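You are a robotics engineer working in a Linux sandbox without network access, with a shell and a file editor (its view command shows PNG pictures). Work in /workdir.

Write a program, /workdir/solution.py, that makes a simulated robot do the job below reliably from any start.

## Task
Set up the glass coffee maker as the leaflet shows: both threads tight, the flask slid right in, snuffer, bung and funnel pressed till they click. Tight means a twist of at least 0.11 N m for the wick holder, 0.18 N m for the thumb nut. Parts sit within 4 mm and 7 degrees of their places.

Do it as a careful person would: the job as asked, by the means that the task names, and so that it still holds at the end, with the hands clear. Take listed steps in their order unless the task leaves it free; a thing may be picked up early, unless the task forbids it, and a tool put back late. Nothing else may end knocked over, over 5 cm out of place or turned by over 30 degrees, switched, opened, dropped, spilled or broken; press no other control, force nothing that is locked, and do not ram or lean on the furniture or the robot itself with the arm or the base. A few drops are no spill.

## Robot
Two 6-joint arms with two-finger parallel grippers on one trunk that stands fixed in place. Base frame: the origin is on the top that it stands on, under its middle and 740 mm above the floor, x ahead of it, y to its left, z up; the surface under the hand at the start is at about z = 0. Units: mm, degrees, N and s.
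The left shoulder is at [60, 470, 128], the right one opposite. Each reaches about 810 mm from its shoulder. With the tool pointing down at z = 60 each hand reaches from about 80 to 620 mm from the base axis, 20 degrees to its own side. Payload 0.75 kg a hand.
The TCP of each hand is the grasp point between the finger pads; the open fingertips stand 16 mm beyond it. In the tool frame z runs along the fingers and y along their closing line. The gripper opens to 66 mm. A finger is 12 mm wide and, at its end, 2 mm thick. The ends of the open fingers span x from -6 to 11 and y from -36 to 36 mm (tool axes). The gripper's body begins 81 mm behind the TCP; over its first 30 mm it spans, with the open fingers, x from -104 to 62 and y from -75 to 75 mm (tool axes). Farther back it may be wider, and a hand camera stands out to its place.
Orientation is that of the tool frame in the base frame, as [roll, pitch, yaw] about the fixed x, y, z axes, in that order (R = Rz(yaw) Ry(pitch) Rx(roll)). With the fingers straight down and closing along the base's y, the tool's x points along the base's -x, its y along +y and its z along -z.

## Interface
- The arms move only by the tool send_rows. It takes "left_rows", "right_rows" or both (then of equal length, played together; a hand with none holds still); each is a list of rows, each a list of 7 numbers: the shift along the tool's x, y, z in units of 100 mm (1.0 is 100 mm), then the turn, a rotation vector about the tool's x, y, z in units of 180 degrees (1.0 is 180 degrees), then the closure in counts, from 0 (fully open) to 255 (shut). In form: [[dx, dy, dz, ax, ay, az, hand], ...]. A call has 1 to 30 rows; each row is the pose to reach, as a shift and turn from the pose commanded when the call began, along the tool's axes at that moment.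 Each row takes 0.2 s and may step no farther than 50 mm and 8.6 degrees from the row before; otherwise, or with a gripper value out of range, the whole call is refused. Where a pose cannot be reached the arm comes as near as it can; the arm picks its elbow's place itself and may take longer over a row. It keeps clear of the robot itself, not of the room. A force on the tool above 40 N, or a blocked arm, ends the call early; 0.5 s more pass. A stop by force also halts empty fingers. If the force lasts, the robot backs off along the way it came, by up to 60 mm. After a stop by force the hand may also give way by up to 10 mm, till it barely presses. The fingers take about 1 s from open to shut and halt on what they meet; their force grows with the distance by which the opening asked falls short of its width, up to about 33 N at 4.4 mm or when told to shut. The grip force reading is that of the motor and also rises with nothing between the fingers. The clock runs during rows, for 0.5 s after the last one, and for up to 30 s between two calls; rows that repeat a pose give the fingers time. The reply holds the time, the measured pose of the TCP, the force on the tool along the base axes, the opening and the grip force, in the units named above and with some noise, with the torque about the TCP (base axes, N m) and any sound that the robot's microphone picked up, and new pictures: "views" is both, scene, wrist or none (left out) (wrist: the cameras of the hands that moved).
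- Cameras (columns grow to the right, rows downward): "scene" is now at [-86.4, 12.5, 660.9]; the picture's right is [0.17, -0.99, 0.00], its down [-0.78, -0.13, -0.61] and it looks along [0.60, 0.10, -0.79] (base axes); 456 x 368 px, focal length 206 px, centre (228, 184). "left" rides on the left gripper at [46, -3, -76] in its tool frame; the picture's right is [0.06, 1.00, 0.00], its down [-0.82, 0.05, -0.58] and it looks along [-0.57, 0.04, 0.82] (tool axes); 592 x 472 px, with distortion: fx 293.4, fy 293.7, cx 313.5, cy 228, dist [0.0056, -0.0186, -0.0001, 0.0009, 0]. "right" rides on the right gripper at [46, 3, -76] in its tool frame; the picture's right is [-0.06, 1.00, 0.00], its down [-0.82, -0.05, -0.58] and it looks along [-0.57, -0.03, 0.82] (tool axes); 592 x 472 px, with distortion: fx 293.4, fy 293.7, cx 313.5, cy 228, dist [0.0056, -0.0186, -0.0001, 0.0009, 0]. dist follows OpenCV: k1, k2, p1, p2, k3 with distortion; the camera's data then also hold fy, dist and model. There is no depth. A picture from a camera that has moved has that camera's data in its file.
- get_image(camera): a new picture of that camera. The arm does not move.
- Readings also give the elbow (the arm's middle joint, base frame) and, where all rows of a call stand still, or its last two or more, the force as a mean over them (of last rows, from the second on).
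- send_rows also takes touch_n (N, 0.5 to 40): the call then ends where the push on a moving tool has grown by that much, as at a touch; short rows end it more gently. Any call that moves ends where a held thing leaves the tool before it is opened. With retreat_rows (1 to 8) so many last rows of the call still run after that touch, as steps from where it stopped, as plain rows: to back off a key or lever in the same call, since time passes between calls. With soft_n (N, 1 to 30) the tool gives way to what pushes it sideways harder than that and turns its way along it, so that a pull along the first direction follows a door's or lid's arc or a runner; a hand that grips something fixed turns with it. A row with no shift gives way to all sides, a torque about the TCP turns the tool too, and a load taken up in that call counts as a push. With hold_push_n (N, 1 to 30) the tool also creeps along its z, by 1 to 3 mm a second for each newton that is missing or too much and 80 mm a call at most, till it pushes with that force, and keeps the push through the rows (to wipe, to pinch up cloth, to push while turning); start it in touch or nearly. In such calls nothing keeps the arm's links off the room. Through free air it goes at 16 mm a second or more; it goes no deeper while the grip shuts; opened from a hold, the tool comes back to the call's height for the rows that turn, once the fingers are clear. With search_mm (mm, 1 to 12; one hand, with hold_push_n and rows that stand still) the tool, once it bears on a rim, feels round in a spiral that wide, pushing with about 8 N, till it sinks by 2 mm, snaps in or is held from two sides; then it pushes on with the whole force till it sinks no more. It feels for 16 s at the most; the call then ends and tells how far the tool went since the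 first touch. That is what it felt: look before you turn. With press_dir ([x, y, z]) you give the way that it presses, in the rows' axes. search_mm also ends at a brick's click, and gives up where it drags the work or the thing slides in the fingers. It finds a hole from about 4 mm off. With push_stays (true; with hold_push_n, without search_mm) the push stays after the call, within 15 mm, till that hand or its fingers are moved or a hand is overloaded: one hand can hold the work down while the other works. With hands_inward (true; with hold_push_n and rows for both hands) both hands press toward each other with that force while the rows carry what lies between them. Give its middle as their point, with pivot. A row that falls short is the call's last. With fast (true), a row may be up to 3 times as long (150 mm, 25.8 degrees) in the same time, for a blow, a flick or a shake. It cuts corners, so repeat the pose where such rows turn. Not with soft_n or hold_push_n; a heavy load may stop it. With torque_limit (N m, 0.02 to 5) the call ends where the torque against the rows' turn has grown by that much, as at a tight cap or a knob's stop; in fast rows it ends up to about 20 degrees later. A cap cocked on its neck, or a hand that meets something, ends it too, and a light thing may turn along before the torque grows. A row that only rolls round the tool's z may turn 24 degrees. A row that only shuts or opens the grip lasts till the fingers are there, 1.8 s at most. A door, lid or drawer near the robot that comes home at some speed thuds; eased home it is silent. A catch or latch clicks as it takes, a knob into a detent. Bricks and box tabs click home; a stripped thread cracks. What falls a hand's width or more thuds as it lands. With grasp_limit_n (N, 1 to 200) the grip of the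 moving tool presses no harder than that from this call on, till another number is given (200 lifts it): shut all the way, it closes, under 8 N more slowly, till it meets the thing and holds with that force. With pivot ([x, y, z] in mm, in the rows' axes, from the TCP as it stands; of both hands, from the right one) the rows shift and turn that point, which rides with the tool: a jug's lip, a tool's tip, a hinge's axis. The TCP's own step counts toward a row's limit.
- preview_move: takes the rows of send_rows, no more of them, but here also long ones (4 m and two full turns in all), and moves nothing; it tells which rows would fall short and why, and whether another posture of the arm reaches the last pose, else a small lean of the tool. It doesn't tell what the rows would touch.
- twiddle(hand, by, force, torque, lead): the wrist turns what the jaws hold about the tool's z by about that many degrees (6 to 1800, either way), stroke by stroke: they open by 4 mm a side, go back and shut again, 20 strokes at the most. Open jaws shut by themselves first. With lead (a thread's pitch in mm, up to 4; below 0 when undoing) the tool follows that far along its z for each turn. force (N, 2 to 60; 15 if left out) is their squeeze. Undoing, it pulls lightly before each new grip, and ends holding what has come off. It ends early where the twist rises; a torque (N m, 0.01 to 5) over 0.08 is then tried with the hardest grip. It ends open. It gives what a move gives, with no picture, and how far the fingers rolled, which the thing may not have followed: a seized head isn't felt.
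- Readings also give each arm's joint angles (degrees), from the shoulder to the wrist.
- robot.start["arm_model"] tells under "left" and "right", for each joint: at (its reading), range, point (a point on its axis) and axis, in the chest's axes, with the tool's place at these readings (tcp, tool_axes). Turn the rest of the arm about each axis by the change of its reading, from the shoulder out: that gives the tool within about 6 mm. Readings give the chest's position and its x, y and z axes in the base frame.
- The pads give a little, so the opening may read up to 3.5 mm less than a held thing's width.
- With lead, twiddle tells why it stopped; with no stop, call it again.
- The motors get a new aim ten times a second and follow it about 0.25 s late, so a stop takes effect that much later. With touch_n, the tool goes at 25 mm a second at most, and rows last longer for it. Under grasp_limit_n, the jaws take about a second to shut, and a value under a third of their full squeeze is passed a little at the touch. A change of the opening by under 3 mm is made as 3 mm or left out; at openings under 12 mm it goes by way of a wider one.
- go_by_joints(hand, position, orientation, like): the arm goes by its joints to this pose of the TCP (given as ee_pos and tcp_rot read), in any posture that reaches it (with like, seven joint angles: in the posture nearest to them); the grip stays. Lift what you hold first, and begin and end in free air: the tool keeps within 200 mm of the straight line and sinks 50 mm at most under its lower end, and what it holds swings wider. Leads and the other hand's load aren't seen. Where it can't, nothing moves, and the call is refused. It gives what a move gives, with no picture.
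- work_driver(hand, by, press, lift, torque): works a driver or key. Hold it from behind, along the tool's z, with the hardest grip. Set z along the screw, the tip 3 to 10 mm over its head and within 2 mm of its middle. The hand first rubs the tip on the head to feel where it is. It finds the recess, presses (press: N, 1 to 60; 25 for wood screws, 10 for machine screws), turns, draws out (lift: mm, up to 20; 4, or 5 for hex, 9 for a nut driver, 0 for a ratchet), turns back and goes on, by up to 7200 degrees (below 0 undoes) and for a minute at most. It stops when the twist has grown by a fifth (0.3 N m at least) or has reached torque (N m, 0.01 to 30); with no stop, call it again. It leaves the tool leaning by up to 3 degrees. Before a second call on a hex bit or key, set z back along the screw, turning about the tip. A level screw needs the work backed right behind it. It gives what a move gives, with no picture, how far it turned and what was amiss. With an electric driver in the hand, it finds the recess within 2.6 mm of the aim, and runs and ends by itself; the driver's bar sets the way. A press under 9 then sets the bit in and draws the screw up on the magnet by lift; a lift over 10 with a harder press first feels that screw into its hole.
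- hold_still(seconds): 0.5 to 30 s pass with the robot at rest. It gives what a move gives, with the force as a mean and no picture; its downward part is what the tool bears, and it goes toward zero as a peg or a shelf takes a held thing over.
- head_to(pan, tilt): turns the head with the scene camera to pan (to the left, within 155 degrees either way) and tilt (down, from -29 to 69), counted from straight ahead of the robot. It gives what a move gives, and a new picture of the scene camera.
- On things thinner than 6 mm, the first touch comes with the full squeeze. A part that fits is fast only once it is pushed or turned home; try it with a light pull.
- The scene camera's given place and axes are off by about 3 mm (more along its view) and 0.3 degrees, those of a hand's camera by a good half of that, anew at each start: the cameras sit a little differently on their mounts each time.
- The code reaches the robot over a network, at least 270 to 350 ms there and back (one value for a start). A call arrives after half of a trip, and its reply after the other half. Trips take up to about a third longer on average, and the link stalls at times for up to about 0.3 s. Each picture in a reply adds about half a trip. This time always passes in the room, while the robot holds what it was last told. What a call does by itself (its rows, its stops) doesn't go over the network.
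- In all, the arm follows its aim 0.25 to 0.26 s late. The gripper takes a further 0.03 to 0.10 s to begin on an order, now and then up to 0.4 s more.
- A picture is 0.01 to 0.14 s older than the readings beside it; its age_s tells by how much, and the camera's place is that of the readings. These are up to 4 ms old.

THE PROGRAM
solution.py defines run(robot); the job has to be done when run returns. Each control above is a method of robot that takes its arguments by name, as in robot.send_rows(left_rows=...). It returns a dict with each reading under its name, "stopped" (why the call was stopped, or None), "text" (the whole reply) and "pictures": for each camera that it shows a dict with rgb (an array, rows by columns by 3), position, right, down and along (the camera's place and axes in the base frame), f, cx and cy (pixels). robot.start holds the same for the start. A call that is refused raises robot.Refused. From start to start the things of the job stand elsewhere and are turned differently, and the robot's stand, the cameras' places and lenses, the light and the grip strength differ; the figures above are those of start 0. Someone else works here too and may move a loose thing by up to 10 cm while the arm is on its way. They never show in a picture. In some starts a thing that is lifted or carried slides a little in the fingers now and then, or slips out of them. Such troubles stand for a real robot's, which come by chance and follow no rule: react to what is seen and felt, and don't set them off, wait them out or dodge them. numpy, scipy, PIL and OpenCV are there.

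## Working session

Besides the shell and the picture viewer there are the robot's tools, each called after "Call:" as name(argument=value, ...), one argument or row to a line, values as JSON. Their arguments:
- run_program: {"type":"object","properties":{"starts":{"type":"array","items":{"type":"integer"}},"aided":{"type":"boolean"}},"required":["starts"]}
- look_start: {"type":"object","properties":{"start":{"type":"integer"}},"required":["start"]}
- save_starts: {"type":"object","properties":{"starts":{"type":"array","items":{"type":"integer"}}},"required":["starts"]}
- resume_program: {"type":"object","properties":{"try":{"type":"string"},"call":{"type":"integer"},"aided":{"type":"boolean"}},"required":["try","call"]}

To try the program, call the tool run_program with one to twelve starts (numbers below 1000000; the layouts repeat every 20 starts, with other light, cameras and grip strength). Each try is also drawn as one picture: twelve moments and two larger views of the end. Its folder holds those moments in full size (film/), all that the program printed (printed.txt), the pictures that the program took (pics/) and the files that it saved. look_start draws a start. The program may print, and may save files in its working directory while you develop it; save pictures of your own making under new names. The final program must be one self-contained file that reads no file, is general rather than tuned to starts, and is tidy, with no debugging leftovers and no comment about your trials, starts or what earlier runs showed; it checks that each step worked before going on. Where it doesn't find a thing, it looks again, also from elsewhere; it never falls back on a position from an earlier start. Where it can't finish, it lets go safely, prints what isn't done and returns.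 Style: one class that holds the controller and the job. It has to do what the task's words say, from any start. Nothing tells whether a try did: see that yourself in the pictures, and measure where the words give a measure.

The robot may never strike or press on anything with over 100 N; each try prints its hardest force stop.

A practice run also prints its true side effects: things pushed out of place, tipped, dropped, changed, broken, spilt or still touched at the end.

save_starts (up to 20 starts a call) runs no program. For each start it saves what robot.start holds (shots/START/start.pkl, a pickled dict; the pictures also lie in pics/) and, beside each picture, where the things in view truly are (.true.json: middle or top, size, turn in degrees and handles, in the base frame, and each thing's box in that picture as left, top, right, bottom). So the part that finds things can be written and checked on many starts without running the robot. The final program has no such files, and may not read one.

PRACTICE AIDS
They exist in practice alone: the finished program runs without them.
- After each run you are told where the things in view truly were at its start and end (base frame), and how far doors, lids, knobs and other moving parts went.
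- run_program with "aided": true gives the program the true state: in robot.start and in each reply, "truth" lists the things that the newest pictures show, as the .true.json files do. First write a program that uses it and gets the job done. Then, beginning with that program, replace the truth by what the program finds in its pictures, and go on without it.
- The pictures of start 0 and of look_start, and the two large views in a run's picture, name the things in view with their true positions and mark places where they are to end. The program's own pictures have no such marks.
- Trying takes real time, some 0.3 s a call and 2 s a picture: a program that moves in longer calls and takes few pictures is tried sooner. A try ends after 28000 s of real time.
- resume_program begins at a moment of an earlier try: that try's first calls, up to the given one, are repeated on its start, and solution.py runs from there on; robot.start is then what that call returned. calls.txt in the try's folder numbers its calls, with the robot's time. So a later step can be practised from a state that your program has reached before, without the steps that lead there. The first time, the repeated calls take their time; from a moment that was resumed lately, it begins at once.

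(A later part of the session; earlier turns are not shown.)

```bash
cd /workdir; cat src/a_geometry.py src/b_shapes.py src/c_vision.py
```

```text
"""Set up the glass coffee maker with two arms.

Poses are 4 x 4 matrices; lengths are in mm, angles in degrees and forces in N.
"""
from collections import namedtuple
from contextlib import contextmanager, suppress
from functools import cache
from types import SimpleNamespace

import cv2
import numpy as np
from scipy.spatial import KDTree
from scipy.spatial.distance import cdist
from scipy.spatial.transform import Rotation

X, Y, Z = range(3)
UP = np.array([0.0, 0.0, 1.0])
PROBE, FREE = 1e-3, 1e3


# ------------------------------------------------------------------ poses

def shift(*offset):
    """Pure shift, given as three numbers or as an array of vectors."""
    offset = np.asarray(offset[0] if len(offset) == 1 else offset, float)
    pose = np.tile(np.eye(4), offset.shape[:-1] + (1, 1))
    pose[..., :3, 3] = offset
    return pose


def spin(axis, degrees):
    """Pure turn about X, Y or Z."""
    angle = np.radians(np.asarray(degrees, float))
    i, j = (axis + 1) % 3, (axis + 2) % 3
    pose = np.tile(np.eye(4), angle.shape + (1, 1))
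    pose[..., i, i] = pose[..., j, j] = np.cos(angle)
    pose[..., j, i] = np.sin(angle)
    pose[..., i, j] = -np.sin(angle)
    return pose


def nudge(six):
    """The pose with this shift and rotation vector."""
    six = np.asarray(six, float)
    pose = shift(six[..., :3])
    pose[..., :3, :3] = Rotation.from_rotvec(np.radians(six[..., 3:])).as_matrix()
    return pose


def six_of(pose):
    """The shift and rotation vector of a pose."""
    turn = Rotation.from_matrix(pose[..., :3, :3]).as_rotvec()
    return np.concatenate([pose[..., :3, 3], np.degrees(turn)], -1)


def scatter(doubts, frame=np.eye(4)):
    """The covariance of a pose, from standard deviations along and about the axes of a frame given in its own."""
    moves = six_of(frame @ nudge(PROBE * np.diag(doubts)) @ inv(frame)) / PROBE
    return moves.T @ moves


def facing(point, direction):
    """A frame at a point with its z axis along a direction."""
    return (shift(point) @ spin(Z, np.degrees(np.arctan2(direction[1], direction[0])))
            @ spin(Y, np.degrees(np.arctan2(norm(direction[:2]), direction[2]))))


def carry(pose, points):
    return points @ np.swapaxes(pose[..., :3, :3], -1, -2) + pose[..., None, :3, 3]


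def line(start, end, mm, degrees):
    """Poses on the straight way from start to end, at most these steps apart."""
    way = six_of(inv(start) @ end)
    count = int(max(norm(way[:3]) / mm, norm(way[3:]) / degrees)) + 1
    return start @ nudge(np.arange(1, count + 1)[:, None] / count * way)


def moved(pose, point):
    return (pose @ [*point, 1])[..., :3]


def lean_of(pose):
    """How far a pose's z axis is from upright."""
    return np.degrees(np.arccos(np.clip(pose[..., 2, 2], -1, 1)))


def tipped(pose):
    return 5 < lean_of(pose) < 178


def level_frame(pose):
    """The table's axes at a pose's origin, given in that pose's own."""
    return inv(pose) @ shift(pose[:3, 3])


def heading_of(pose):
    return np.degrees(np.arctan2(pose[..., 1, 0], pose[..., 0, 0]))


def wrap(degrees):
    return (np.asarray(degrees) + 180) % 360 - 180


def norm(vectors):
    return np.linalg.norm(vectors, axis=-1)


def unit(vectors):
    return vectors / np.maximum(norm(vectors), 1e-9)[..., None]


inv = np.linalg.inv


# -------------------------------------------------------------------- arm

HANDS = ("left", "right")
OTHER = {"left": "right", "right": "left"}
UPPER_ARM = np.array([59.55, 0.0, 300.0])
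FOREARM, HAND_LENGTH = 300.0, 199.8
JOINT_AXES = (Z, Y, Y, Z, Y, Z)
JOINT_OFFSETS = shift([(0, 0, 0), (0, 0, 0), UPPER_ARM, (0, 0, FOREARM), (0, 0, 0), (0, 0, 0)])
JOINT_LOW = np.array([-140.0, -60, 14, -170, 12, -170])
JOINT_HIGH = np.array([140.0, 66, 170, 170, 122, 170])
JOINT_EFFORT = np.array([1.0, 1.0, 0.8, 0.5, 0.5, 0.3])
LINK_WEIGHTS = ((1, 7.8, (42, 0, 210)), (2, 7.4, (0, 0, 165)), (5, 9.3, (-6, 0, 90)))
FRICTION = np.array([0.31, 0.21, 0.25, 0.08, 0.1, 0.27])
LOAD_FRICTION = np.array([0.0, 0.07, 0.06, 0, 0, 0])
LEAST_TURN = np.array([0.25, 0.08, 0.08, 0, 0, 0.4])
SAG = np.array([0.0, 0.15, 0.15, 1.3, 0.6, 0.0])
COMPLIANCE = np.degrees(1 / np.array([43.0, 265, 227, 20, 37.1, 22]))
CHART_SCALE = np.array([6.0, 1, 1, 1.2, 3, 3])
WIDEST = 66.0
PAD = shift(0, 0, 8)


def links(shoulder, joints):
    """The frames after each joint and, last, that of the tool."""
    frames = [shift(shoulder)]
    for k, axis in enumerate(JOINT_AXES):
        frames.append(frames[-1] @ JOINT_OFFSETS[k] @ spin(axis, joints[..., k]))
    return np.stack(frames[1:] + [frames[-1] @ shift(0, 0, HAND_LENGTH)], -3)


def twists(frames):
    """Per joint, the motion (shift at the origin, turn) that one radian of it gives."""
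    axes = np.stack([frames[..., k, :3, axis] for k, axis in enumerate(JOINT_AXES)], -2)
    return np.concatenate([np.cross(frames[..., :6, :3, 3], axes), axes], -1)


def joint_torques(frames, point, force):
    """The torques (N m) that a force at a point exerts on the joints."""
    wrench = np.concatenate([np.broadcast_to(force, point.shape), np.cross(point, force)], -1)
    return (twists(frames) @ wrench[..., None])[..., 0] / 1000


def own_weight(joints):
    frames = links(np.zeros(3), joints)
    return sum(joint_torques(frames, moved(frames[..., link, :, :], centre), -weight * UP)
               * (np.arange(6) <= link) for link, weight, centre in LINK_WEIGHTS)


def friction(joints):
    """How far the joints trail their orders."""
    return FRICTION + LOAD_FRICTION * np.abs(own_weight(joints))


def inverse(shoulder, pose):
    """The joints for a tool pose, elbow up and wrist bent forward."""
    wrist = pose[..., :3, 3] - HAND_LENGTH * pose[..., :3, 2] - shoulder
    upper, crank = norm(UPPER_ARM), np.arctan2(UPPER_ARM[0], UPPER_ARM[2])
    bend = np.arccos(np.clip((norm(wrist) ** 2 - upper ** 2 - FOREARM ** 2) / (2 * upper * FOREARM), -1, 1))
    lean = (np.arctan2(norm(wrist[..., :2]), wrist[..., 2]) - crank
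            - np.arctan2(FOREARM * np.sin(bend), upper + FOREARM * np.cos(bend)))
    arm = np.degrees([np.arctan2(wrist[..., 1], wrist[..., 0]), lean, bend + crank])
    rest = np.swapaxes(spin(Z, arm[0]) @ spin(Y, arm[1] + arm[2]), -1, -2) @ pose
    hand = np.degrees([np.arctan2(rest[..., 1, 2], rest[..., 0, 2]), np.arccos(np.clip(rest[..., 2, 2], -1, 1)),
                       np.arctan2(rest[..., 2, 1], -rest[..., 2, 0])])
    return np.stack([*arm, *hand], -1)


def joint_room(joints):
    """Degrees to the nearest end of a joint's range; of the reach that is left, 3 mm count as a degree."""
    return np.minimum(np.minimum(joints - JOINT_LOW, JOINT_HIGH - joints).min(-1), (joints[..., 2] - 11) ** 2 / 130)


def chart(shoulder, pose):
    """A tool pose as azimuth, radius and height round a shoulder, heading from that azimuth, bank and tilt."""
    x, y, z = np.moveaxis(pose[..., :3, 3] - shoulder, -1, 0)
    azimuth, heading, bank, tilt = np.degrees([
        np.arctan2(y, x), np.arctan2(-pose[..., 0, 1], pose[..., 1, 1]),
        np.arcsin(pose[..., 2, 1]), np.arctan2(-pose[..., 2, 0], -pose[..., 2, 2])])
    return np.stack([azimuth, np.hypot(x, y), z, wrap(heading - azimuth), bank, tilt], -1)


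def unchart(shoulder, charted):
    azimuth, radius, z, heading, bank, tilt = np.moveaxis(charted, -1, 0)
    return (shift(shoulder) @ spin(Z, azimuth) @ shift(np.stack([radius, 0 * z, z], -1))
            @ spin(Z, heading) @ spin(X, bank) @ spin(Y, 180 - tilt))


def hand_pose(point, heading, tilt):
    """The tool with its pads at a point, closing level; tilt swings the fingers from straight down toward heading."""
    return shift(point) @ spin(Z, heading) @ spin(Y, 180 - np.asarray(tilt, float)) @ inv(PAD)


def paired(balls):
    """Balls (x, y, z, radius) and their mirror images across y."""
    balls = np.array(balls, float)
    return np.vstack([balls, balls * [1, -1, 1, 1]])


def finger_balls(gap):
    return paired([(1.5 + edge * x, gap / 2 + y, z, radius) for edge in (-1, 1) for x, y, z, radius in (
        (5.5, 1, 14, 2), (6, 2, 8, 2.5), (7.5, 2.5, 1, 3), (9, 4, -8, 4), (11, 5, -19, 5.5), (13, 7, -32, 7.5),
        (15, 10, -48, 11), (12, 14, -68, 16))])


def finger_slices(gap):
    """The corners of convex pieces that make up the fingers."""
    cuts = [[(3 + edge * width, gap / 2 + y, z) for edge in (-1, 1) for y in (0, thickness)]
            for z, width, thickness in FINGER_CUTS]
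    pieces = np.array([near + far for near, far in zip(cuts, cuts[1:])])
    return np.vstack([pieces, pieces * [1, -1, 1]])


FINGER_CUTS = ((16, 6, 2), (6, 8.5, 4.6), (-10, 12, 8.7), (-28, 17, 13.3), (-42, 23, 17), (-46, 22, 42), (-72, 22, 42))
HAND_BALLS = np.vstack([
    [(48, 0, -80, 15), (28, 0, -88, 13), (0, 0, -100, 22), (-45, 0, -125, 20), (0, 0, -130, 36), (0, 0, -165, 34),
     (0, 0, -200, 38)],
    paired([(-72, 8, -120, 19), (-92, 12, -104, 20), (-102, 12, -122, 19)]),
    paired([(x, y, -96, 15) for x in (-8, 8) for y in (20, 42, 63)])])
ARM_BALLS = ([(1, (0, 0, z), 32) for z in range(60, 271, 30)] + [(1, (0, 0, 300), 42), (2, (0, 0, 0), 45)]
             + [(2, (0, 0, z), 30 if z < 150 else 36) for z in range(30, 271, 30)])
ARM_END, HAND_END = len(ARM_BALLS), len(ARM_BALLS) + len(HAND_BALLS)
FIXED_BALLS = np.vstack([
    paired([(60, 470, 10, 112), (60, 470, 110, 85), (-50, 470, 10, 68), (-100, 470, 10, 68), (-145, 470, 10, 68)]),
    [(0, 0, 20, 54)] + [(-0.25 * z, 0, z, 19) for z in range(60, 560, 12)]])


# ----------------------------------------------------------------- shapes

STAND, BURNER, WICK, SNUFFER = "stand", "burner", "wick holder", "snuffer"
BRACKET, NUT, FLASK, BUNG = "bracket", "thumb nut", "flask", "bung"
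FUNNEL, ROD, LID, RACK, FULL_RACK = "funnel", "filter rod", "lid", "funnel holder", "holder with funnel and rod"
THINGS = (STAND, BURNER, WICK, SNUFFER, BRACKET, NUT, FLASK, BUNG, FUNNEL, ROD, LID, RACK)
POST = shift(-72, 0, 0)
FIELD_SCALE, FIELD_RIM = 3, 12


def solid(paint, outline, heights=None, frame=np.eye(4)):
    """A body turned from an (r, z) outline or, with heights, drawn up from an (x, y) outline."""
    outline = np.array(outline, float)
    drawn = outline.copy()
    if heights is None:
        drawn[drawn[:, 0] == 0, 0] = -FIELD_RIM
    corner = drawn.min(0) - FIELD_RIM
    size = np.ceil((drawn.max(0) + FIELD_RIM - corner) * FIELD_SCALE).astype(int)
    inside = np.zeros(size[::-1], np.uint8)
    cv2.fillPoly(inside, [np.round((drawn - corner) * FIELD_SCALE).astype(np.int32)], 1)
    field = cv2.distanceTransform(1 - inside, cv2.DIST_L2, 5) - cv2.distanceTransform(inside, cv2.DIST_L2, 5)
    return SimpleNamespace(paint=paint, outline=outline, heights=heights, frame=frame, unframe=inv(frame),
                           corner=corner, field=field.T / FIELD_SCALE)


def box(paint, xs, ys, zs):
    return solid(paint, [(xs[0], ys[0]), (xs[1], ys[0]), (xs[1], ys[1]), (xs[0], ys[1])], zs)


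def placed(solids, pose):
    return [SimpleNamespace(**{**vars(body), "frame": pose @ body.frame, "unframe": body.unframe @ inv(pose)})
            for body in solids]


def arc(x, y, radius, start, end, count):
    angles = np.radians(np.linspace(start, end, count))
    return list(zip(x + radius * np.cos(angles), y + radius * np.sin(angles)))


def mirrored(half):
    return half + [(x, -y) for x, y in half[::-1]]


def distance_to(solids, points):
    """Signed distance from points to a shape; a solid painted None is a hole in those before it."""
    distance = np.full(points.shape[:-1], np.inf)
    for body in solids:
        local = points @ body.unframe[:3, :3].T + body.unframe[:3, 3]
        flat = local[..., :2] if body.heights else np.stack([norm(local[..., :2]), local[..., 2]], -1)
        cell = (flat - body.corner) * FIELD_SCALE
        nearest = np.clip(cell, 0, np.array(body.field.shape) - 1)
        index = np.rint(nearest).astype(int)
        gap = body.field[index[..., 0], index[..., 1]] + norm(cell - nearest) / FIELD_SCALE
        if body.heights:
            beyond = np.maximum(body.heights[0] - local[..., 2], local[..., 2] - body.heights[1])
            gap = np.hypot(np.maximum(gap, 0), np.maximum(beyond, 0)) + np.minimum(np.maximum(gap, beyond), 0)
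        distance = np.minimum(distance, gap) if body.paint else np.maximum(distance, -gap)
    return distance


def rim_points(outline, step):
    """Points along a closed outline, with the outward normals."""
    sides = np.roll(outline, -1, 0) - outline
    ends = np.cumsum(norm(sides))
    along = np.arange(step / 2, ends[-1], step)
    side = np.searchsorted(ends, along)
    forward = unit(sides[side])
    return outline[side] + sides[side] + (along - ends[side])[:, None] * forward, forward[:, ::-1] * [1, -1]


@cache
def skin(name, step):
    """Evenly spread points on a thing's surface, with their normals and paints."""
    points, normals, paints = [], [], []
    for body in filter(lambda body: body.paint, SHAPES[name]):
        rim, outward = rim_points(body.outline, step)
        if body.heights:
            low, high = body.heights
            levels = np.linspace(low, high, 2 * int((high - low) / step + 1) + 1)[1::2]
            rows = [(*at, z, *out, 0) for at, out in zip(rim, outward) for z in levels]
            stride = max(1, round(step * FIELD_SCALE))
            grid = np.argwhere(body.field[::stride, ::stride] < -0.5) * stride / FIELD_SCALE + body.corner
            rows += [(*at, z, 0, 0, out) for at in grid for z, out in ((low, -1), (high, 1))]
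        else:
            rows = [(r * c, r * s, z, nr * c, nr * s, nz) for (r, z), (nr, nz) in zip(rim, outward) if r > 0.1
                    for c, s in arc(0, 0, 1, z * 40, z * 40 + 360, int(6.3 * r / step) + 3)[1:]]
        rows = np.array(rows).reshape(-1, 6)
        points.append(carry(body.frame, rows[:, :3]))
        normals.append(rows[:, 3:] @ body.frame[:3, :3].T)
        paints += [body.paint] * len(rows)
    return np.vstack(points), np.vstack(normals), np.array(paints)


def spread_out(points, count):
    """Some of the points, each as far as may be from those before it."""
    chosen = [points[norm(points).argmax()]]
    while len(chosen) < count:
        chosen.append(points[cdist(points, chosen).min(1).argmax()])
    return np.array(chosen)


def contour(solids, eye, step):
    """Points on a shape's edges and silhouettes, each with the normal of the plane through its edge and the eye."""
    points, tangents = [], []
    for body in solids:
        viewpoint = moved(body.unframe, eye)
        sides = unit(np.roll(body.outline, -1, 0) - body.outline)
        sharp = (sides * np.roll(sides, 1, 0)).sum(1) < 0.88
        rim, outward = rim_points(body.outline, step)
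        if body.heights:
            facing = ((viewpoint[:2] - body.outline) * sides[:, ::-1]) @ [1, -1] > 0
            rows = [(*at, z, -out[1], out[0], 0) for at, out in zip(rim, outward) for z in body.heights]
            rows += [(*at, z, 0, 0, 1) for at in body.outline[sharp | (facing != np.roll(facing, 1))]
                     for z in np.arange(body.heights[0] + step / 2, body.heights[1], step)]
< truncated lines 356-362 >
...(reach) < abs(nr) * distance:
                    rows += [(r * np.cos(angle), r * np.sin(angle), z, -nz * np.cos(angle), -nz * np.sin(angle), nr)
                             for angle in bearing + np.arccos(reach / nr / distance) * np.array([-1, 1])]
        rows = np.array(rows).reshape(-1, 6)
        points.append(carry(body.frame, rows[:, :3]))
        tangents.append(rows[:, 3:] @ body.frame[:3, :3].T)
    points = np.vstack(points)
    return points, unit(np.cross(np.vstack(tangents), points - eye))


SHAPES = {
    STAND: [
        solid("steel", mirrored(arc(0, 0, 62, 2, 156.3, 40) + [(-88, 16.7), (-92, 11.7)]), (0, 11.7)),
        solid(None, [(0, 5), (27.8, 5), (27.8, 11.7), (0, 11.7)]),
        solid("steel", [(0, 11.7), (10.8, 11.7), (6.9, 22.9), (6.9, 174), (11.7, 174), (11.7, 176.5), (0, 176.5)],
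              frame=POST),
        box("steel", (-76.6, -67.4), (-4.6, 4.6), (176.5, 193.9)),
        solid("steel", [(0, 193.9), (2.4, 193.9), (2.4, 207), (0, 207)], frame=POST)],
    BURNER: [solid("copper", [(0, 0), (25.8, 0), (25.8, 22), (22.5, 24.7), (17, 26), (10.9, 26), (10.9, 36),
                              (7.85, 36), (7.85, 26), (0, 26)])],
    WICK: [
        solid("brass", [(0, 10), (11.6, 10), (11.6, 0), (15.3, 0), (15.3, 14.8), (4.6, 14.8), (4.6, 21.6), (0, 21.6)]),
        solid("white", [(0, 21.6), (3.3, 21.6), (3.3, 27), (0, 27)])],
    SNUFFER: [solid("steel", [(6.3, 14), (6.3, 0), (9, 0), (9, 15.3), (5, 17.4), (0, 18), (0, 14)]),
              solid("dark", [(0, 0.3), (6.2, 0.3), (6.2, 14), (0, 14)])],
    NUT: [solid("brass", [(0, 12), (3, 12), (3, 0), (9, 0), (9, 13.3), (13.9, 13.3), (13.9, 22.7), (0, 23)])],
    BUNG: [solid("red", [(7, 0), (14.8, 0), (14.8, 13.9), (20.7, 13.9), (20.7, 23.8), (8.7, 23.8), (7, 21.8)])],
    FLASK: [
        solid("glass", [(0, 0)] + arc(0, 35.6, 40, -62, 62, 14) + [(18.3, 110.2), (0, 110.2)]),
        solid("dark", [(18.6, 110.2), (25.9, 110.2), (25.9, 125), (18.6, 125)])],
    LID: [solid("dark", [(0, 0), (30.7, 0), (30.7, 5.5), (37, 5.5), (37, 8.5), (5.2, 12.2), (5.2, 25.5)]
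                + arc(7.5, 28.5, 3, -90, 0, 5) + arc(6.5, 29.4, 4, 0, 90, 6) + [(0, 33.4)])],
    BRACKET: [
        solid("dark", mirrored([(12.4, 8.6), (9.4, 11.6), (-9.6, 11.6), (-12.6, 8.6)]), (0, 20)),
        box(None, (-4.8, 4.8), (-4.8, 4.8), (0, 20)),
        solid("dark", mirrored(arc(72.2, 0, 19.9, 175, 90, 10) + [(95.4, 19.9), (103.4, 23.9), (103.4, 28)]
                               + arc(72.2, 0, 28, 90, 161.5, 10) + [(12.4, 8.9)]), (0, 10))],
    FUNNEL: [
        solid("glass", [(4.3, 0), (6.8, 0), (6.8, 112), (14, 112), (14, 127), (19.5, 128), (24.5, 131), (28.8, 136),
                        (32.2, 143), (34.3, 150), (35, 159), (35, 217.5), (32.8, 217.5), (32.8, 159), (30, 144),
                        (23, 133), (4.3, 130)]),
        solid("white", [(35.1, 201.5), (35.4, 201.5), (35.4, 204.5), (35.1, 204.5)])],
    ROD: [solid("white", [(0, 0), (3, 0), (3, 43), (17, 43), (17, 45), (10.5, 53), (3, 53), (3, 100.6), (6.5, 102.6),
                          (6.5, 117), (0, 117)])],
    RACK: [
        box("wood", (-75, 75), (-40, 40), (0, 11.5)), box("wood", (-58, -4), (-23.5, 23), (119, 130)),
        box("wood", (-58, -4), (-23.5, 23), (40, 50)), box("wood", (-58, -4), (23, 33.6), (11.5, 130)),
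        box("wood", (30.5, 69.5), (-22, 17), (11.5, 60))],
}
IN_RACK = {FUNNEL: shift(-30, 0, 18), ROD: shift(50, 0, 16)}
ANGULAR = (STAND, BRACKET, RACK, FULL_RACK)
SHAPES[FULL_RACK] = SHAPES[RACK] + [body for name, seat in IN_RACK.items() for body in placed(SHAPES[name], seat)]
TRUNK = [solid("dark", [(0, 0), (45, 0), (45, 90), (0, 90)]),
         solid("dark", [(0, 0), (32, 0), (32, 700), (0, 700)], frame=spin(Y, -8))]
ARM_BASE = [solid("dark", [(0, 0), (116, 0), (110, 60), (108, 150), (60, 185), (0, 185)])]
SKINS = {name: skin(name, 4)[0] for name in SHAPES}
HULLS = {name: spread_out(points, 60) for name, points in SKINS.items()}
GIRTH = {name: norm(points[:, :2]).max() for name, points in SKINS.items()}
BULK = {name: norm(points).max() for name, points in SKINS.items()}


# --------------------------------------------------------------- pictures

# Colours as logarithms of green, red over green and green over blue, less those of the table's wood.
PAINTS = {
    "table": [(0, 0, 0), (-0.25, 0.02, 0.04)],
    "wood": [(-0.1, 0, -0.02), (-0.45, 0.08, 0.08)],
    "steel": [(0.15, -0.18, -0.36), (-0.25, -0.15, -0.3), (-0.55, -0.04, -0.12)],
    "white": [(0.2, -0.18, -0.33), (-0.1, -0.12, -0.22)],
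    "dark": [(-0.65, -0.16, -0.34), (-1.0, -0.12, -0.28), (-0.9, -0.02, -0.08), (-1.4, -0.08, -0.22)],
    "glass": [(-0.22, -0.1, -0.1)],
    "brass": [(-0.45, 0.05, 0.26), (-0.7, 0.1, 0.45), (-0.8, 0.18, 0.55), (-0.15, 0.0, 0.2), (0.3, -0.18, -0.2)],
    "copper": [(-0.3, 0.22, -0.02), (-0.7, 0.28, 0.08), (-1.0, 0.4, 0.28), (-1.1, 0.25, 0.05)],
    "red": [(-0.5, 0.42, -0.2), (-0.9, 0.55, -0.12), (-1.3, 0.6, -0.1)],
}
PAINT_SPREAD = np.array([0.22, 0.05, 0.1], np.float32)
TO_HUES = np.array([[0, 1, 0], [1, -1, 0], [0, 1, -1]], np.float32)
UNCOVERED = 1e4
FINGERTIP_LINES = [((-1.5, 33, 16), (10.2, 0, 0)), ((-1.5, 33, 16), (-4.3, 0, -25)), ((8.8, 34, 16), (5.9, 7.1, -25))]


def lens_pose(picture):
    pose = shift(picture["position"])
    pose[:3, :3] = Rotation.from_matrix(np.array([picture[axis] for axis in ("right", "down", "along")]).T).as_matrix()
    return pose


def view_of(camera, picture):
    """A picture with its colours and edge directions worked out."""
    sharp = cv2.GaussianBlur(picture["rgb"].astype(np.float32), (0, 0), 0.7)
    tone = np.log(sharp + 25)
    across, down = (cv2.Sobel(tone, cv2.CV_32F, *order) / 8 for order in ((1, 0), (0, 1)))
    grain = np.dstack([(across ** 2 - down ** 2).sum(2), 2 * (across * down).sum(2)])
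    grain /= (norm(grain) + 0.03 ** 2)[..., None]
    return SimpleNamespace(
        camera=camera, sharp=sharp, hues=tone @ TO_HUES.T, paints={},
        grain=cv2.GaussianBlur(grain, (0, 0), 0.8).view(np.complex64)[..., 0],
        focal=np.array([picture["f"], picture.get("fy", picture["f"])]), centre=(picture["cx"], picture["cy"]),
        bend=picture.get("dist", np.zeros(5)), cover=np.full(sharp.shape[:2], UNCOVERED, np.float32), wood=None)


def project(view, points):
    """The pixels of points that are given in the camera's frame."""
    depth = np.maximum(points[..., 2], 1)
    x, y = points[..., 0] / depth, points[..., 1] / depth
    k1, k2, p1, p2, _ = view.bend
    square = np.minimum(x * x + y * y, 2.2)
    swell = 1 + square * (k1 + square * k2) + 2 * (p1 * np.clip(y, -2, 2) + p2 * np.clip(x, -2, 2))
    return np.stack([x * swell + p2 * square, y * swell + p1 * square], -1) * view.focal + view.centre


def cells_of(view, points):
    """Row and column of each point, and whether it shows there, in front of the robot."""
    rows, columns = view.cover.shape
    pixels = np.clip(project(view, points) + 0.5, 0, [columns - 1, rows - 1]).astype(int)
    cells = pixels[..., 1], pixels[..., 0]
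    return cells, view.cover[cells] > points[..., 2]


def cover_with(view, pieces, balls, blur):
    """Note at each pixel how near the robot comes, from convex pieces and balls in the camera's frame."""
    balls = balls[balls[:, 2] > balls[:, 3] + 5]
    ring = np.array(arc(0, 0, 1, 0, 360, 13))
    toward = unit(balls[:, :3])
    right = unit(np.cross(toward, [0, 1, 0.01]))
    hoops = balls[:, None, :3] + balls[:, 3, None, None] * (ring @ np.stack([right, np.cross(toward, right)], 1))
    shapes = [(piece[:, 2].mean() - 4, piece) for piece in pieces if piece[:, 2].max() > 5]
    for depth, corners in sorted(shapes + list(zip(balls[:, 2] - balls[:, 3], hoops)), key=lambda shape: -shape[0]):
        pixels = np.clip(project(view, corners), -9000, 9000).round().astype(np.int32)
        cv2.fillConvexPoly(view.cover, cv2.convexHull(pixels), float(depth))
    view.cover[[0, -1]] = view.cover[:, [0, -1]] = -UNCOVERED
    view.cover = cv2.erode(view.cover, cv2.getStructuringElement(cv2.MORPH_ELLIPSE, (2 * blur + 1,) * 2))


def likeness(view, paint):
    """For each pixel, how sure it is that it shows this paint."""
    if paint not in view.paints:
        scaled = (view.hues - view.wood) / PAINT_SPREAD

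        def near(colours):
            return sum(np.exp(-0.5 * cv2.transform((scaled - np.float32(colour) / PAINT_SPREAD) ** 2, np.ones((1, 3))))
                       for colour in colours)
        own = near(PAINTS[paint])
        view.paints[paint] = own / (own + 0.03 + (paint not in ("table", "wood")) * 2 * near(PAINTS["table"]))
    return view.paints[paint]


def colour_match(view, spots, paints):
    """How well spots in the camera's frame show their paints; those out of sight count for nothing."""
    (rows, columns), shown = cells_of(view, spots)
    total = 0
    for paint in set(paints):
        own = paints == paint
        total = total + ((likeness(view, paint)[rows[..., own], columns[..., own]] - 0.3) * shown[..., own]).sum(-1)
    return total / max(len(paints), 1)


def evidence(view, model, poses):
    """How strongly the picture speaks for each of some poses of a model."""
    across = (poses[:, 0, :3] + 1j * poses[:, 1, :3]) @ model.normals.T
    cells, shown = cells_of(view, carry(poses, model.points))
    edges = (((view.grain[cells] * across.conj() / across).real - 0.2) * shown).sum(-1) / max(len(model.points), 8)
    return 50 * edges + 25 * colour_match(view, carry(poses, model.spots), model.paints)


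def search(view, model, prior, spread, random):
    """The pose near a prior that the picture speaks for best, by rounds of trying many and keeping the best."""
    values, vectors = np.linalg.eigh(spread)
    root = vectors * np.sqrt(np.maximum(values, 0))
    pixels = project(view, carry(prior @ nudge(np.vstack([np.zeros(6), root.T])), model.points))
    sways = np.median(norm(pixels[1:] - pixels[0]), 1)
    tried = np.zeros((1, 6))
    width = 1.3
    while width * norm(sways) > 0.9:
        count = int(np.clip(12 * (width * norm(sways)) ** 1.5, 100, 1500))
        tried = np.vstack([tried, tried[random.integers(len(tried), size=count)]
                           + random.normal(size=(count, 6)) * width])
        scores = evidence(view, model, prior @ nudge(tried @ root.T)) - 0.5 * norm(tried) ** 2
        tried = tried[np.argsort(-scores)[:count // 50 + 2]]
        width *= 0.4
    return prior @ nudge(root @ tried[0])


def find_edges(view, pixels, across, reach):
    """Along the line through each pixel, the offset of the likeliest edge and its contrast."""
    offsets = np.arange(-reach - 1, reach + 1.01, 0.5)
    lines = pixels[:, None] + offsets[:, None] * across[:, None]
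    profile = sum(cv2.remap(view.sharp, np.float32(lines + aside * across[:, None, ::-1] * [-1, 1]), None,
                            cv2.INTER_CUBIC, borderMode=cv2.BORDER_REPLICATE) for aside in (-1, 0, 1)) / 3
    slope = norm(profile[:, 2:] - profile[:, :-2])
    before, at, after = slope[:, :-2], slope[:, 1:-1], slope[:, 2:]
    contrast = at / (profile[:, 2:-2].mean(2) + 25) * (at > before) * (at >= after)
    best = np.arange(len(pixels)), (contrast / (contrast + 0.05) * np.exp(-(offsets[2:-2] / reach) ** 2)).argmax(1)
    refinement = np.clip((before - after)[best] / np.minimum((before - 2 * at + after)[best], -1e-6), -1, 1) / 4
    return offsets[2:-2][best[1]] + refinement, contrast[best]


def snap(view, model, pose, prior, spread):
    """Lay a model's edges onto the picture's; gives the pose, what the picture tells of it and how well it fits."""
    for reach in (4, 3, 2):
        points, normals = carry(pose, model.points), model.normals @ pose[:3, :3].T
        cells, shown = cells_of(view, points)
        across = unit(normals[:, :2])
        offsets, contrast = find_edges(view, project(view, points), across, reach)
        slope = np.c_[model.normals, np.radians(np.cross(model.points, model.normals))]
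        slope *= (view.focal[0] / np.maximum(points[:, 2] * norm(normals[:, :2]), 1))[:, None]
        strayed, step = six_of(inv(prior) @ pose), np.zeros(6)
        for _ in range(4):
            misses = offsets - slope @ step
            fitting = shown * contrast ** 2 / (contrast ** 2 + 0.035 ** 2) / (1 + (misses / (0.35 * reach)) ** 2)
            grasp = slope.T @ (slope * fitting[:, None])
            pull = slope.T @ (fitting * offsets)
            step = spread @ np.linalg.solve(np.eye(6) + grasp @ spread, pull + grasp @ strayed) - strayed
        pose = pose @ nudge(step)
    return SimpleNamespace(pose=pose, weight=grasp, pull=pull - grasp @ step, shown=shown.sum(),
                           fit=fitting.sum() / max(shown.sum(), 1))


def fingertip_model(eye):
    """The outline of the open fingers' ends, as seen from a point."""
    starts, ways = np.moveaxis(np.vstack([FINGERTIP_LINES, np.multiply(FINGERTIP_LINES, [1, -1, 1])]), 1, 0)
    points = (starts + np.linspace(0.1, 0.9, 16)[:, None, None] * ways).reshape(-1, 3)
    return SimpleNamespace(points=points, normals=unit(np.cross(np.tile(ways, (16, 1)), points - eye)),
                           spots=np.zeros((0, 3)), paints=np.array([]))


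def plan_points(pitch=5.0):
    """A grid on the table's plane, all round the robot."""
    return np.mgrid[-700:701:pitch, -400:801:pitch, :1].transpose(1, 2, 3, 0)[:, :, 0, [1, 0, 2]]


def prism(corners, apex=(0, 0, 1e9)):
    """The planes (outward normal, offset) that rise from round some points of the table, straight up or to an apex."""
    corners = cv2.convexHull(np.float32(corners)[:, :2].copy())[:, 0].astype(float)
    corners = np.c_[corners, np.zeros(len(corners))]
    normals = unit(np.cross(np.roll(corners, -1, 0) - corners, apex - corners))
    return np.c_[normals, (normals * corners).sum(1)]


def wedge(hidden, eye, height):
    """The ends and slopes of a ridged thing that hides just these points of the table from an eye."""
    corners, middle = cv2.boxPoints(cv2.minAreaRect(np.float32(hidden[:, :2]))), hidden.mean(0) + height * UP
    walls, sightlines = prism(corners), prism(corners, eye)
    far = (walls[:, :3] @ (middle - eye)).argmax()
    away, ends = walls[far, :3], walls[[far - 1, far - 3], :3]
    ridge = middle - away * beyond(sightlines[[far]], middle) / (away @ sightlines[far, :3])
    foot = hidden[(hidden - middle) @ away < 0]
    return np.vstack([np.c_[ends, (foot @ ends.T).max(0) + 6], sightlines[far],
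                      prism(corners, ridge)[far - 2] + [0, 0, 0, 25]])


def beyond(planes, points):
    """How far points lie outside a convex body, from its nearest face or edge."""
    heights = points @ planes[:, :3].T - planes[:, 3]
    height, cosines = heights.max(-1), (planes[:, :3] @ planes[:, :3].T)[heights.argmax(-1)]
    aside = ((heights - height[..., None] * cosines) / np.sqrt(np.maximum(1 - cosines ** 2, 1e-3))).max(-1)
    return np.where(height > 0, np.hypot(height, aside), height)
```

```bash
cd /workdir; cat src/d_task.py; sed -n 1,230p src/e_world.py
```

```text
# --------------------------------------------------------------- the task

# What a part goes on, its pose there, how far above that it begins to enter, the height and width at which it is
# gripped, and the light push under which it goes in. Threaded parts are given where they rest on the start of their threads.
Step = namedtuple("Step", "base seat entry grip width push")
STEPS = {
    BURNER: Step(STAND, shift(0, 0, 6), 6, 17, 52, 3),
    WICK: Step(BURNER, shift(0, 0, 30.5), 5.5, 12.5, 30.6, 3),
    SNUFFER: Step(WICK, shift(0, 0, 14.8), 12.2, 13, 18, 3),
    BRACKET: Step(STAND, POST @ shift(0, 0, 176), 31, 12, 23.2, 4),
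    NUT: Step(STAND, POST @ shift(0, 0, 201.7), 5.3, 16, 27.6, 3),
    FLASK: Step(BRACKET, shift(72, 0, -100), 4, 121.5, 51.8, 1.5),
    BUNG: Step(FLASK, shift(0, 0, 113.7), 12.3, 25, 42, 3),
    FUNNEL: Step(BUNG, shift(0, 0, -88.3), 112, 212, 2.5, 3),
    ROD: Step(FUNNEL, shift(0, 0, 90), 127, 110, 13, 1),
    LID: Step(FUNNEL, shift(0, 0, 211.7), 5.5, 28, 20.4, 1),
}
CLICKING = {SNUFFER: 24, BUNG: 28, FUNNEL: 30}

# Degrees till a thread seats, mm a turn, the twist to reach, the push while turning and how much higher to grip for it.
Thread = namedtuple("Thread", "run pitch twist push rise")
THREADS = {WICK: Thread(720, 2, 0.13, 8, 2), NUT: Thread(2160, 1, 0.27, 3, 0)}
NUT_STIFFNESS = 0.013

# How far things may give way, along and about their own axes, when something is fitted onto them.
PLAY = {STAND: (2, 2, 0, 0, 0, 1.5), BURNER: (0.7, 0.7, 0, 0, 0, 0), BRACKET: (0.2, 0.2, 0, 0.3, 0.5, 0.7),
        FLASK: (1.5, 1.5, 0.2, 1, 1, 0)}
RIM, NECK = 32.5, 105

# The leans at which parts come to rest on the table; they are put down at the first.
LEANS = {BURNER: (0, 90, 137, 180), WICK: (0, 90, 134), SNUFFER: (0, 90, 180), BRACKET: (0, 174), NUT: (0, 70, 180),
         FLASK: (0, 99), BUNG: (0, 66, 180), FUNNEL: (80,), ROD: (98,), LID: (0, 140)}
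Kind = namedtuple("Kind", "tilt drawback poses")
BRACKET_NECK = shift(29, 0, -1.5)
TILTS = (-150, -135, -120, -90, -45, -30, -20, -10, 0, 10, 20, 30, 40, 45, 50, 55, 60, 90, 120, 135, 150, 180)
TABLE_TILTS = (-40, 55)
DETOUR = 300


def resting(name, poses):
    """Poses of a thing, raised or lowered till it touches the table."""
    return shift(np.multiply.outer(-carry(poses, SKINS[name])[..., 2].min(-1), UP)) @ poses


def at_rest(name, pose, slack):
    """Whether a part lies on the table by itself, within this many mm."""
    return abs((resting(name, pose) - pose)[2, 3]) < slack and np.abs(LEANS[name] - lean_of(pose)).min() < 0.5


def off_table(poses):
    """Tool poses, raised as far as keeps the fingers off the table."""
    balls = finger_balls(0)
    lowest = (carry(poses, balls[:, :3])[..., 2] - balls[:, 3]).min(-1)
    return shift(np.multiply.outer(np.maximum(2.5 - lowest, 0), UP)) @ poses


def approach(name):
    """A part's way to its seat, as offsets from there; it is lined up at the second and let go by the last."""
    if name == FLASK:
        return np.array([(85, 0, 4), (55, 0, 4), (-1.5, 0, 4), (-1.5, 0, -1.5)])
    entry = STEPS[name].entry
    return np.outer([entry + (25 if entry < 100 else 15), entry + 4, 24 if name == ROD else -1.5], UP)


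def loose_gap(name):
    return max(STEPS[name].width + 11, 24)


def wide_gap(name):
    return min(STEPS[name].width + 24, WIDEST)


def lift_of(name):
    return shift(UP * max(40, STEPS[name].entry + 13))


def backed(pose, mm):
    """A tool pose drawn back and up."""
    return shift(np.multiply.outer(mm, UP / 2)) @ pose @ shift(np.multiply.outer(mm, -UP / 2))


def nose(name):
    """The point of a part that has to find its way in."""
    return UP * NECK * (name == FLASK)


def grasp_of(name, heading, tilt, aside=0):
    """The tool's pose in a part's frame; the pads rise with the tilt, so that the fingers reach no lower."""
    angle = np.radians(np.abs(tilt))
    ahead, rise = (tilt / 5 - 3, (tilt - 45) / 3) if name == FUNNEL else (0, 8 * np.cos(angle) + 6 * np.sin(angle) - 8)
    return spin(Z, heading) @ hand_pose((ahead, aside, STEPS[name].grip + max(rise, 0)), 0, tilt)


def grasps_of(name, pitch=15):
    """Kinds of grasp: the tilt, the drawback for fitting, and the tool's poses that differ by a turn about the part."""
    headings = np.arange(0, 360, pitch)
    if name == FUNNEL:
        return [Kind(tilt, abs(tilt - 45) / 2, grasp_of(name, headings, tilt, aside))
                for tilt in range(40, 61, 5) for aside in (-RIM, RIM)]
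    kinds = [Kind(tilt, max(tilt / 4, -tilt / 2) if abs(tilt) <= 60 else np.inf, grasp_of(name, turn, tilt))
             for tilt in TILTS for turn in ([[0], [180]] if name == BRACKET else [headings])]
    return kinds + [Kind(tilt, np.inf, BRACKET_NECK @ poses) for tilt, _, poses in kinds if name == BRACKET]


def lean_down(name, tilt):
    """The lean nearest to its first at which a part that is gripped with this tilt can be put on the table."""
    return tilt - np.clip(tilt - LEANS[name][0], *TABLE_TILTS)


# ---------------------------------------------------------- what is where

LENS = {"left": "left camera", "right": "right camera", "scene": "scene camera"}
FOOT = {hand: hand + " shoulder" for hand in HANDS}
SLOTS = ([(hand, kind) for hand in HANDS for kind in ("offset", "flex", "drift")]
         + [*LENS.values(), *FOOT.values(), *THINGS])
SLOT = {name: slice(6 * index, 6 * index + 6) for index, name in enumerate(SLOTS)}
PROBES = np.vstack([np.zeros(6 * len(SLOTS)), PROBE * np.eye(6 * len(SLOTS))])
JOINT_DOUBTS = {"offset": (1.2, 1.2, 1.2, 3, 3, 3), "flex": (0, 0.03, 0.03, 0.15, 0.25, 0),
                "drift": (0.07, 0.07, 0.07, 0.15, 0.15, 0.2)}
USUAL_FLEX = np.array([0, -0.03, -0.035, -0.19, -0.3, 0])
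LEAFLET_TOP, OVERHANG, ROBOT_REAR = (0, 0, 1, 280), 43, -210
ANCHORS = {STAND: ((0, 0, 6), "steel"), BURNER: ((0, 0, 20), "copper"), WICK: ((0, 0, 10), "brass"),
           SNUFFER: ((0, 0, 14), "steel"), BRACKET: ((0, 0, 14), "dark"), NUT: ((0, 0, 16), "brass"),
           FLASK: ((0, 0, 36), "glass"), BUNG: ((0, 0, 18), "red"), FUNNEL: ((0, 0, 160), "glass"),
           ROD: ((0, 0, 48), "white"), LID: ((0, 0, 10), "dark"), RACK: ((50, 0, 64), "white"),
           FULL_RACK: ((-30, 0, 150), "glass")}
SPAN = {name: norm(SKINS[name] - anchor).max() for name, (anchor, _) in ANCHORS.items()}
LEAST_FIT = {SNUFFER: 0.5, FLASK: 0.45, FUNNEL: 0.4, RACK: 0.37, FULL_RACK: 0.35}
PLAIN_FIT, SURE = 0.57, 13
SLIP = np.array([2, 0.3, 2, 1, 4, 1])
NOWHERE = shift(0, 0, -5000)
END_FOR_END = shift(0, 0, 18) @ spin(Y, 180)
SIGHT_STEPS = np.r_[1.5, 2.5, np.arange(4, 30, 2), np.arange(30, 300, 4)]


def anchor_of(name, poses):
    return moved(poses, ANCHORS[name][0])


def reach_for(view, name):
    """How far off a camera can tell a thing from others."""
    return 380 if GIRTH[name] < 16 else view.reach


class CoffeeMakerJob:
    """Keeps track of arms and parts in one Kalman filter, moves the arms and does the job."""

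    def __init__(self, robot):
        self.robot, self.mishaps = robot, (RuntimeError, ValueError, IndexError, robot.Refused)
        self.random = np.random.default_rng(0)
        self.shoulder = {hand: np.array(robot.start["arm_model"][hand]["point"][1]) + robot.start["chest position"]
                         for hand in HANDS}
        self.read_tool, self.joints, self.gap = {}, {}, {}
        self.order, self.slack = dict.fromkeys(HANDS, 0), {}
        self.opening = {hand: WIDEST for hand in HANDS}
        self.parent, self.base, self.wood = {}, {}, {}
        self.lost, self.tumbled = set(THINGS).difference(IN_RACK), set()
        self.sides, self.rear = (-560, 560), ROBOT_REAR
        self.table = prism([(x, y) for x in (-50, 380) for y in (-340, 340)])
        self.leaflet = np.vstack([self.table + [0, 0, 0, 20], LEAFLET_TOP])  # till it is found it may be anywhere
        self.daring, self.heard = 0, ""
        self.turned, self.tightness = dict.fromkeys(THREADS, 0), dict.fromkeys(THREADS, 0)
        self.bias = np.zeros(6 * len(SLOTS))
        self.doubt = np.zeros((len(self.bias),) * 2)
        self.read(robot.start)
        for hand in HANDS:
            self.resync(hand)
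            self.put(FOOT[hand], None, shift(self.shoulder[hand]), (2, 2, 2, 0.15, 0.15, 0))
            self.put(LENS[hand], hand, inv(self.read_tool[hand]) @ lens_pose(robot.start["pictures"][hand]),
                     (1.8, 1.8, 2.5, 0.18, 0.18, 0.18))
            self.bias[SLOT[hand, "flex"]] = USUAL_FLEX
            for kind, doubts in JOINT_DOUBTS.items():
                self.doubt[SLOT[hand, kind], SLOT[hand, kind]] = np.diag(np.square(doubts))
        for name in THINGS:
            self.put(name, RACK if name in IN_RACK else None, IN_RACK.get(name, NOWHERE), (1, 1, 0.5, 0.7, 0.7, 0))

    # ------------------------------------------------------------- filter

    def put(self, name, parent, pose, doubts, frame=np.eye(4)):
        """Place a thing anew, with these standard deviations."""
        self.parent[name], self.base[name] = parent, pose
        self.doubt[SLOT[name]] = self.doubt[:, SLOT[name]] = 0
        self.loosen(name, doubts, frame)

    def lose(self, name):
        """Note that a part has gone down near where it was, and may lie any way."""
        self.put(name, None, resting(name, self.pose(name)), np.zeros(6))
        self.lost.add(name)
        self.tumbled.add(name)

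    def loosen(self, name, doubts, frame=np.eye(4)):
        """Allow that a thing has moved, along and about the axes of a frame that is given in its own."""
        self.doubt[SLOT[name], SLOT[name]] += scatter(doubts, frame)

    def forget_drift(self, hand, turned):
        """What is known of an arm's small local errors fades as it moves."""
        slot, kept = SLOT[hand, "drift"], np.exp(-np.abs(turned * JOINT_EFFORT).sum() / 50)
        self.bias[slot] *= kept
        self.doubt[slot] *= kept
        self.doubt[:, slot] *= kept
        self.doubt[slot, slot] += (1 - kept ** 2) * np.diag(np.square(JOINT_DOUBTS["drift"]))

    def true_links(self, hand, joints, errors=PROBES[0]):
        offset, flex, drift = ((self.bias + errors)[..., SLOT[hand, kind]] for kind in JOINT_DOUBTS)
        frames = links(np.zeros(3), joints + offset + drift + flex * own_weight(joints))
        return self.pose(FOOT[hand], errors)[..., None, :, :] @ frames

    def tool_at(self, hand, joints):
        return self.true_links(hand, joints)[..., 6, :, :]

    def solve(self, hand, pose):
        """The joint readings at which the tool truly has a pose."""
        offset, flex, drift = (self.bias[SLOT[hand, kind]] for kind in JOINT_DOUBTS)
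        joints = inverse(np.zeros(3), inv(self.base[FOOT[hand]]) @ pose) - offset - drift
        return joints - flex * own_weight(joints)

    def pose(self, name, errors=PROBES[0]):
        if name is None:
            return np.eye(4)
        if name in HANDS:
            return self.true_links(name, self.joints[name], errors)[..., 6, :, :]
        own = self.base[name] if errors.ndim == 1 else self.base[name] @ nudge(errors[:, SLOT[name]])
        return self.pose(self.parent[name], errors) @ own

    def within(self, frame, name):
        return inv(self.pose(frame)) @ self.pose(name)

    def relation(self, frame, name, errors=0):
        """A thing's pose in a frame, and how that varies with all that is in doubt."""
        poses = inv(self.pose(frame, PROBES + errors)) @ self.pose(name, PROBES + errors)
        return poses[0], six_of(inv(poses[0]) @ poses[1:]).T / PROBE

    def attach(self, name, parent):
        """From now on a thing moves with another."""
        self.base[name], slope = self.relation(parent, name)
        self.parent[name] = parent
        self.doubt[SLOT[name]] = slope @ self.doubt
        self.doubt[:, SLOT[name]] = self.doubt @ slope.T

    def learn(self, frame, name, pose, weight, pull=np.zeros(6), noise=np.zeros((6, 6))):
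        """Take in that a thing has about this pose in a frame; weight and pull are those of the measurement's cost."""
        errors = 0 * self.bias
        for _ in range(3):
            expected, slope = self.relation(frame, name, errors)
            gain = self.doubt @ slope.T @ inv(np.eye(6) + weight @ (slope @ self.doubt @ slope.T + noise))
            errors = gain @ (pull + weight @ (six_of(inv(expected) @ pose) + slope @ errors))
        self.doubt -= gain @ weight @ slope @ self.doubt
        self.doubt = (self.doubt + self.doubt.T) / 2
        self.bias += errors
        for thing in self.base:
            self.base[thing] = self.base[thing] @ nudge(errors[SLOT[thing]])
            self.bias[SLOT[thing]] = 0

    def pin(self, name, parent, pose, doubts, frame=np.eye(4)):
        """Take in that a thing rests on another with this pose."""
        self.attach(name, parent)
        self.learn(parent, name, pose, inv(scatter(doubts, frame)))

    def known(self, name):
        return not any(name in self.family(lost) for lost in self.lost)

    def held(self, hand):
        return next((name for name in THINGS if self.parent.get(name) == hand), None)

    def family(self, name):
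        """A part and all that sits on it."""
        return [name] + [member for child in THINGS if self.parent.get(child) == name for member in self.family(child)]

    # ------------------------------------------------------------- seeing

    def view(self, camera, picture=None):
        """A picture, with the robot marked in it and the colour of the table's wood."""
        view = view_of(LENS[camera], picture or self.robot.get_image(camera=camera)["pictures"][camera])
        into = inv(self.pose(view.camera))
        pieces, balls = [], [FIXED_BALLS]
        for hand in HANDS:
            pieces += list(carry(into @ self.pose(hand), finger_slices(self.gap[hand])))
            balls += [np.column_stack(self.limbs(hand, self.joints[hand]))] * (hand != camera)
        balls = np.vstack(balls)
        cover_with(view, pieces, np.c_[carry(into, balls[:, :3]), balls[:, 3]], 2 if camera == "scene" else 4)
        points = plan_points().reshape(-1, 3)
        points = points[beyond(self.table, points) < 0]
        cells, shown = cells_of(view, carry(into, points))
        hues = view.hues[cells][shown]
        woody = hues[(hues[:, 1] > 0.08) & (hues[:, 1] < 0.35) & (hues[:, 2] > 0.22)]
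        if len(woody) > max(300, len(hues) / 3) or not self.wood:
            self.wood[camera] = np.median(woody, 0)
        view.wood = self.wood.get(camera, self.wood.get("scene"))
        view.reach = 1100 if camera == "scene" else 520
        return view

    def squash(self, name):
        """The linear map by which the fingers flatten the rubber bung, in its own axes."""
        hand = self.parent.get(name)
        if name != BUNG or hand not in HANDS:
            return np.eye(3)
        across = self.within(name, hand)[:3, 1]
        return np.eye(3) - np.outer(across, across) * max(1 - (self.gap[hand] + 1) / STEPS[name].width, 0)

    def neighbours(self, name, pose):
        """The shapes of the things that may hide one with this pose, in its frame."""
        return [placed(SHAPES[other], inv(pose) @ self.pose(other)) for other in THINGS
                if other != name and norm((self.pose(other) - pose)[:3, 3]) < BULK[name] + BULK[other] + 80]

    def model(self, view, name, pose, others=(), count=400):
        """The edges and the painted spots of a thing that a camera sees when the thing has this pose before it."""
        squash = self.squash(name)
        eye = inv(squash) @ inv(pose)[:3, 3]
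        step = max(2.5 * norm(eye - HULLS[name]).min() / view.focal[0], 0.8)
        points, normals = contour(SHAPES[name], eye, min(step, GIRTH[name] / 3))
        spots, outward, paints = skin(name, 4)
        slant = (outward * unit(eye - spots)).sum(1)
        mirrors_table = (2 * slant[:, None] * outward - unit(eye - spots)) @ (self.pose(view.camera) @ pose)[2, :3] < 0
        front = np.flatnonzero((slant > 0.3) & ~(mirrors_table & (paints == "steel") & (name == SNUFFER)))
        opaque = [[body for body in shape if body.paint != "glass"] for shape in (SHAPES[name], *others)]

        def in_sight(points, most):
            pixels = project(view, carry(pose, points))
            chosen = np.flatnonzero((np.abs(pixels - view.centre) < np.add(view.centre, 60)).all(1))
            chosen = self.random.permutation(chosen)[:2 * most]
            ways = eye - points[chosen]
            rays = points[chosen, None] + unit(ways)[:, None] * np.minimum(SIGHT_STEPS, norm(ways)[:, None])[..., None]
            free = np.ones(len(chosen), bool)
            for shape in opaque:
                free[free] = distance_to(shape, rays[free]).min(1) > -0.5
            return chosen[free][:most]

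        edges, painted = in_sight(points, count), front[in_sight(spots[front], 20 + count // 5)]
        return SimpleNamespace(points=points[edges] @ squash, normals=unit(normals[edges] @ inv(squash)),
                               spots=spots[painted] @ squash, paints=paints[painted])

    def fit_fingers(self, hand):
        """Find how a hand's camera sits, from where it sees the open fingers."""
        view = self.view(hand)
        view.cover[1:-1, 1:-1] = UNCOVERED
        prior, slope = self.relation(view.camera, hand)
        model, spread = fingertip_model(inv(prior)[:3, 3]), slope @ self.doubt @ slope.T
```

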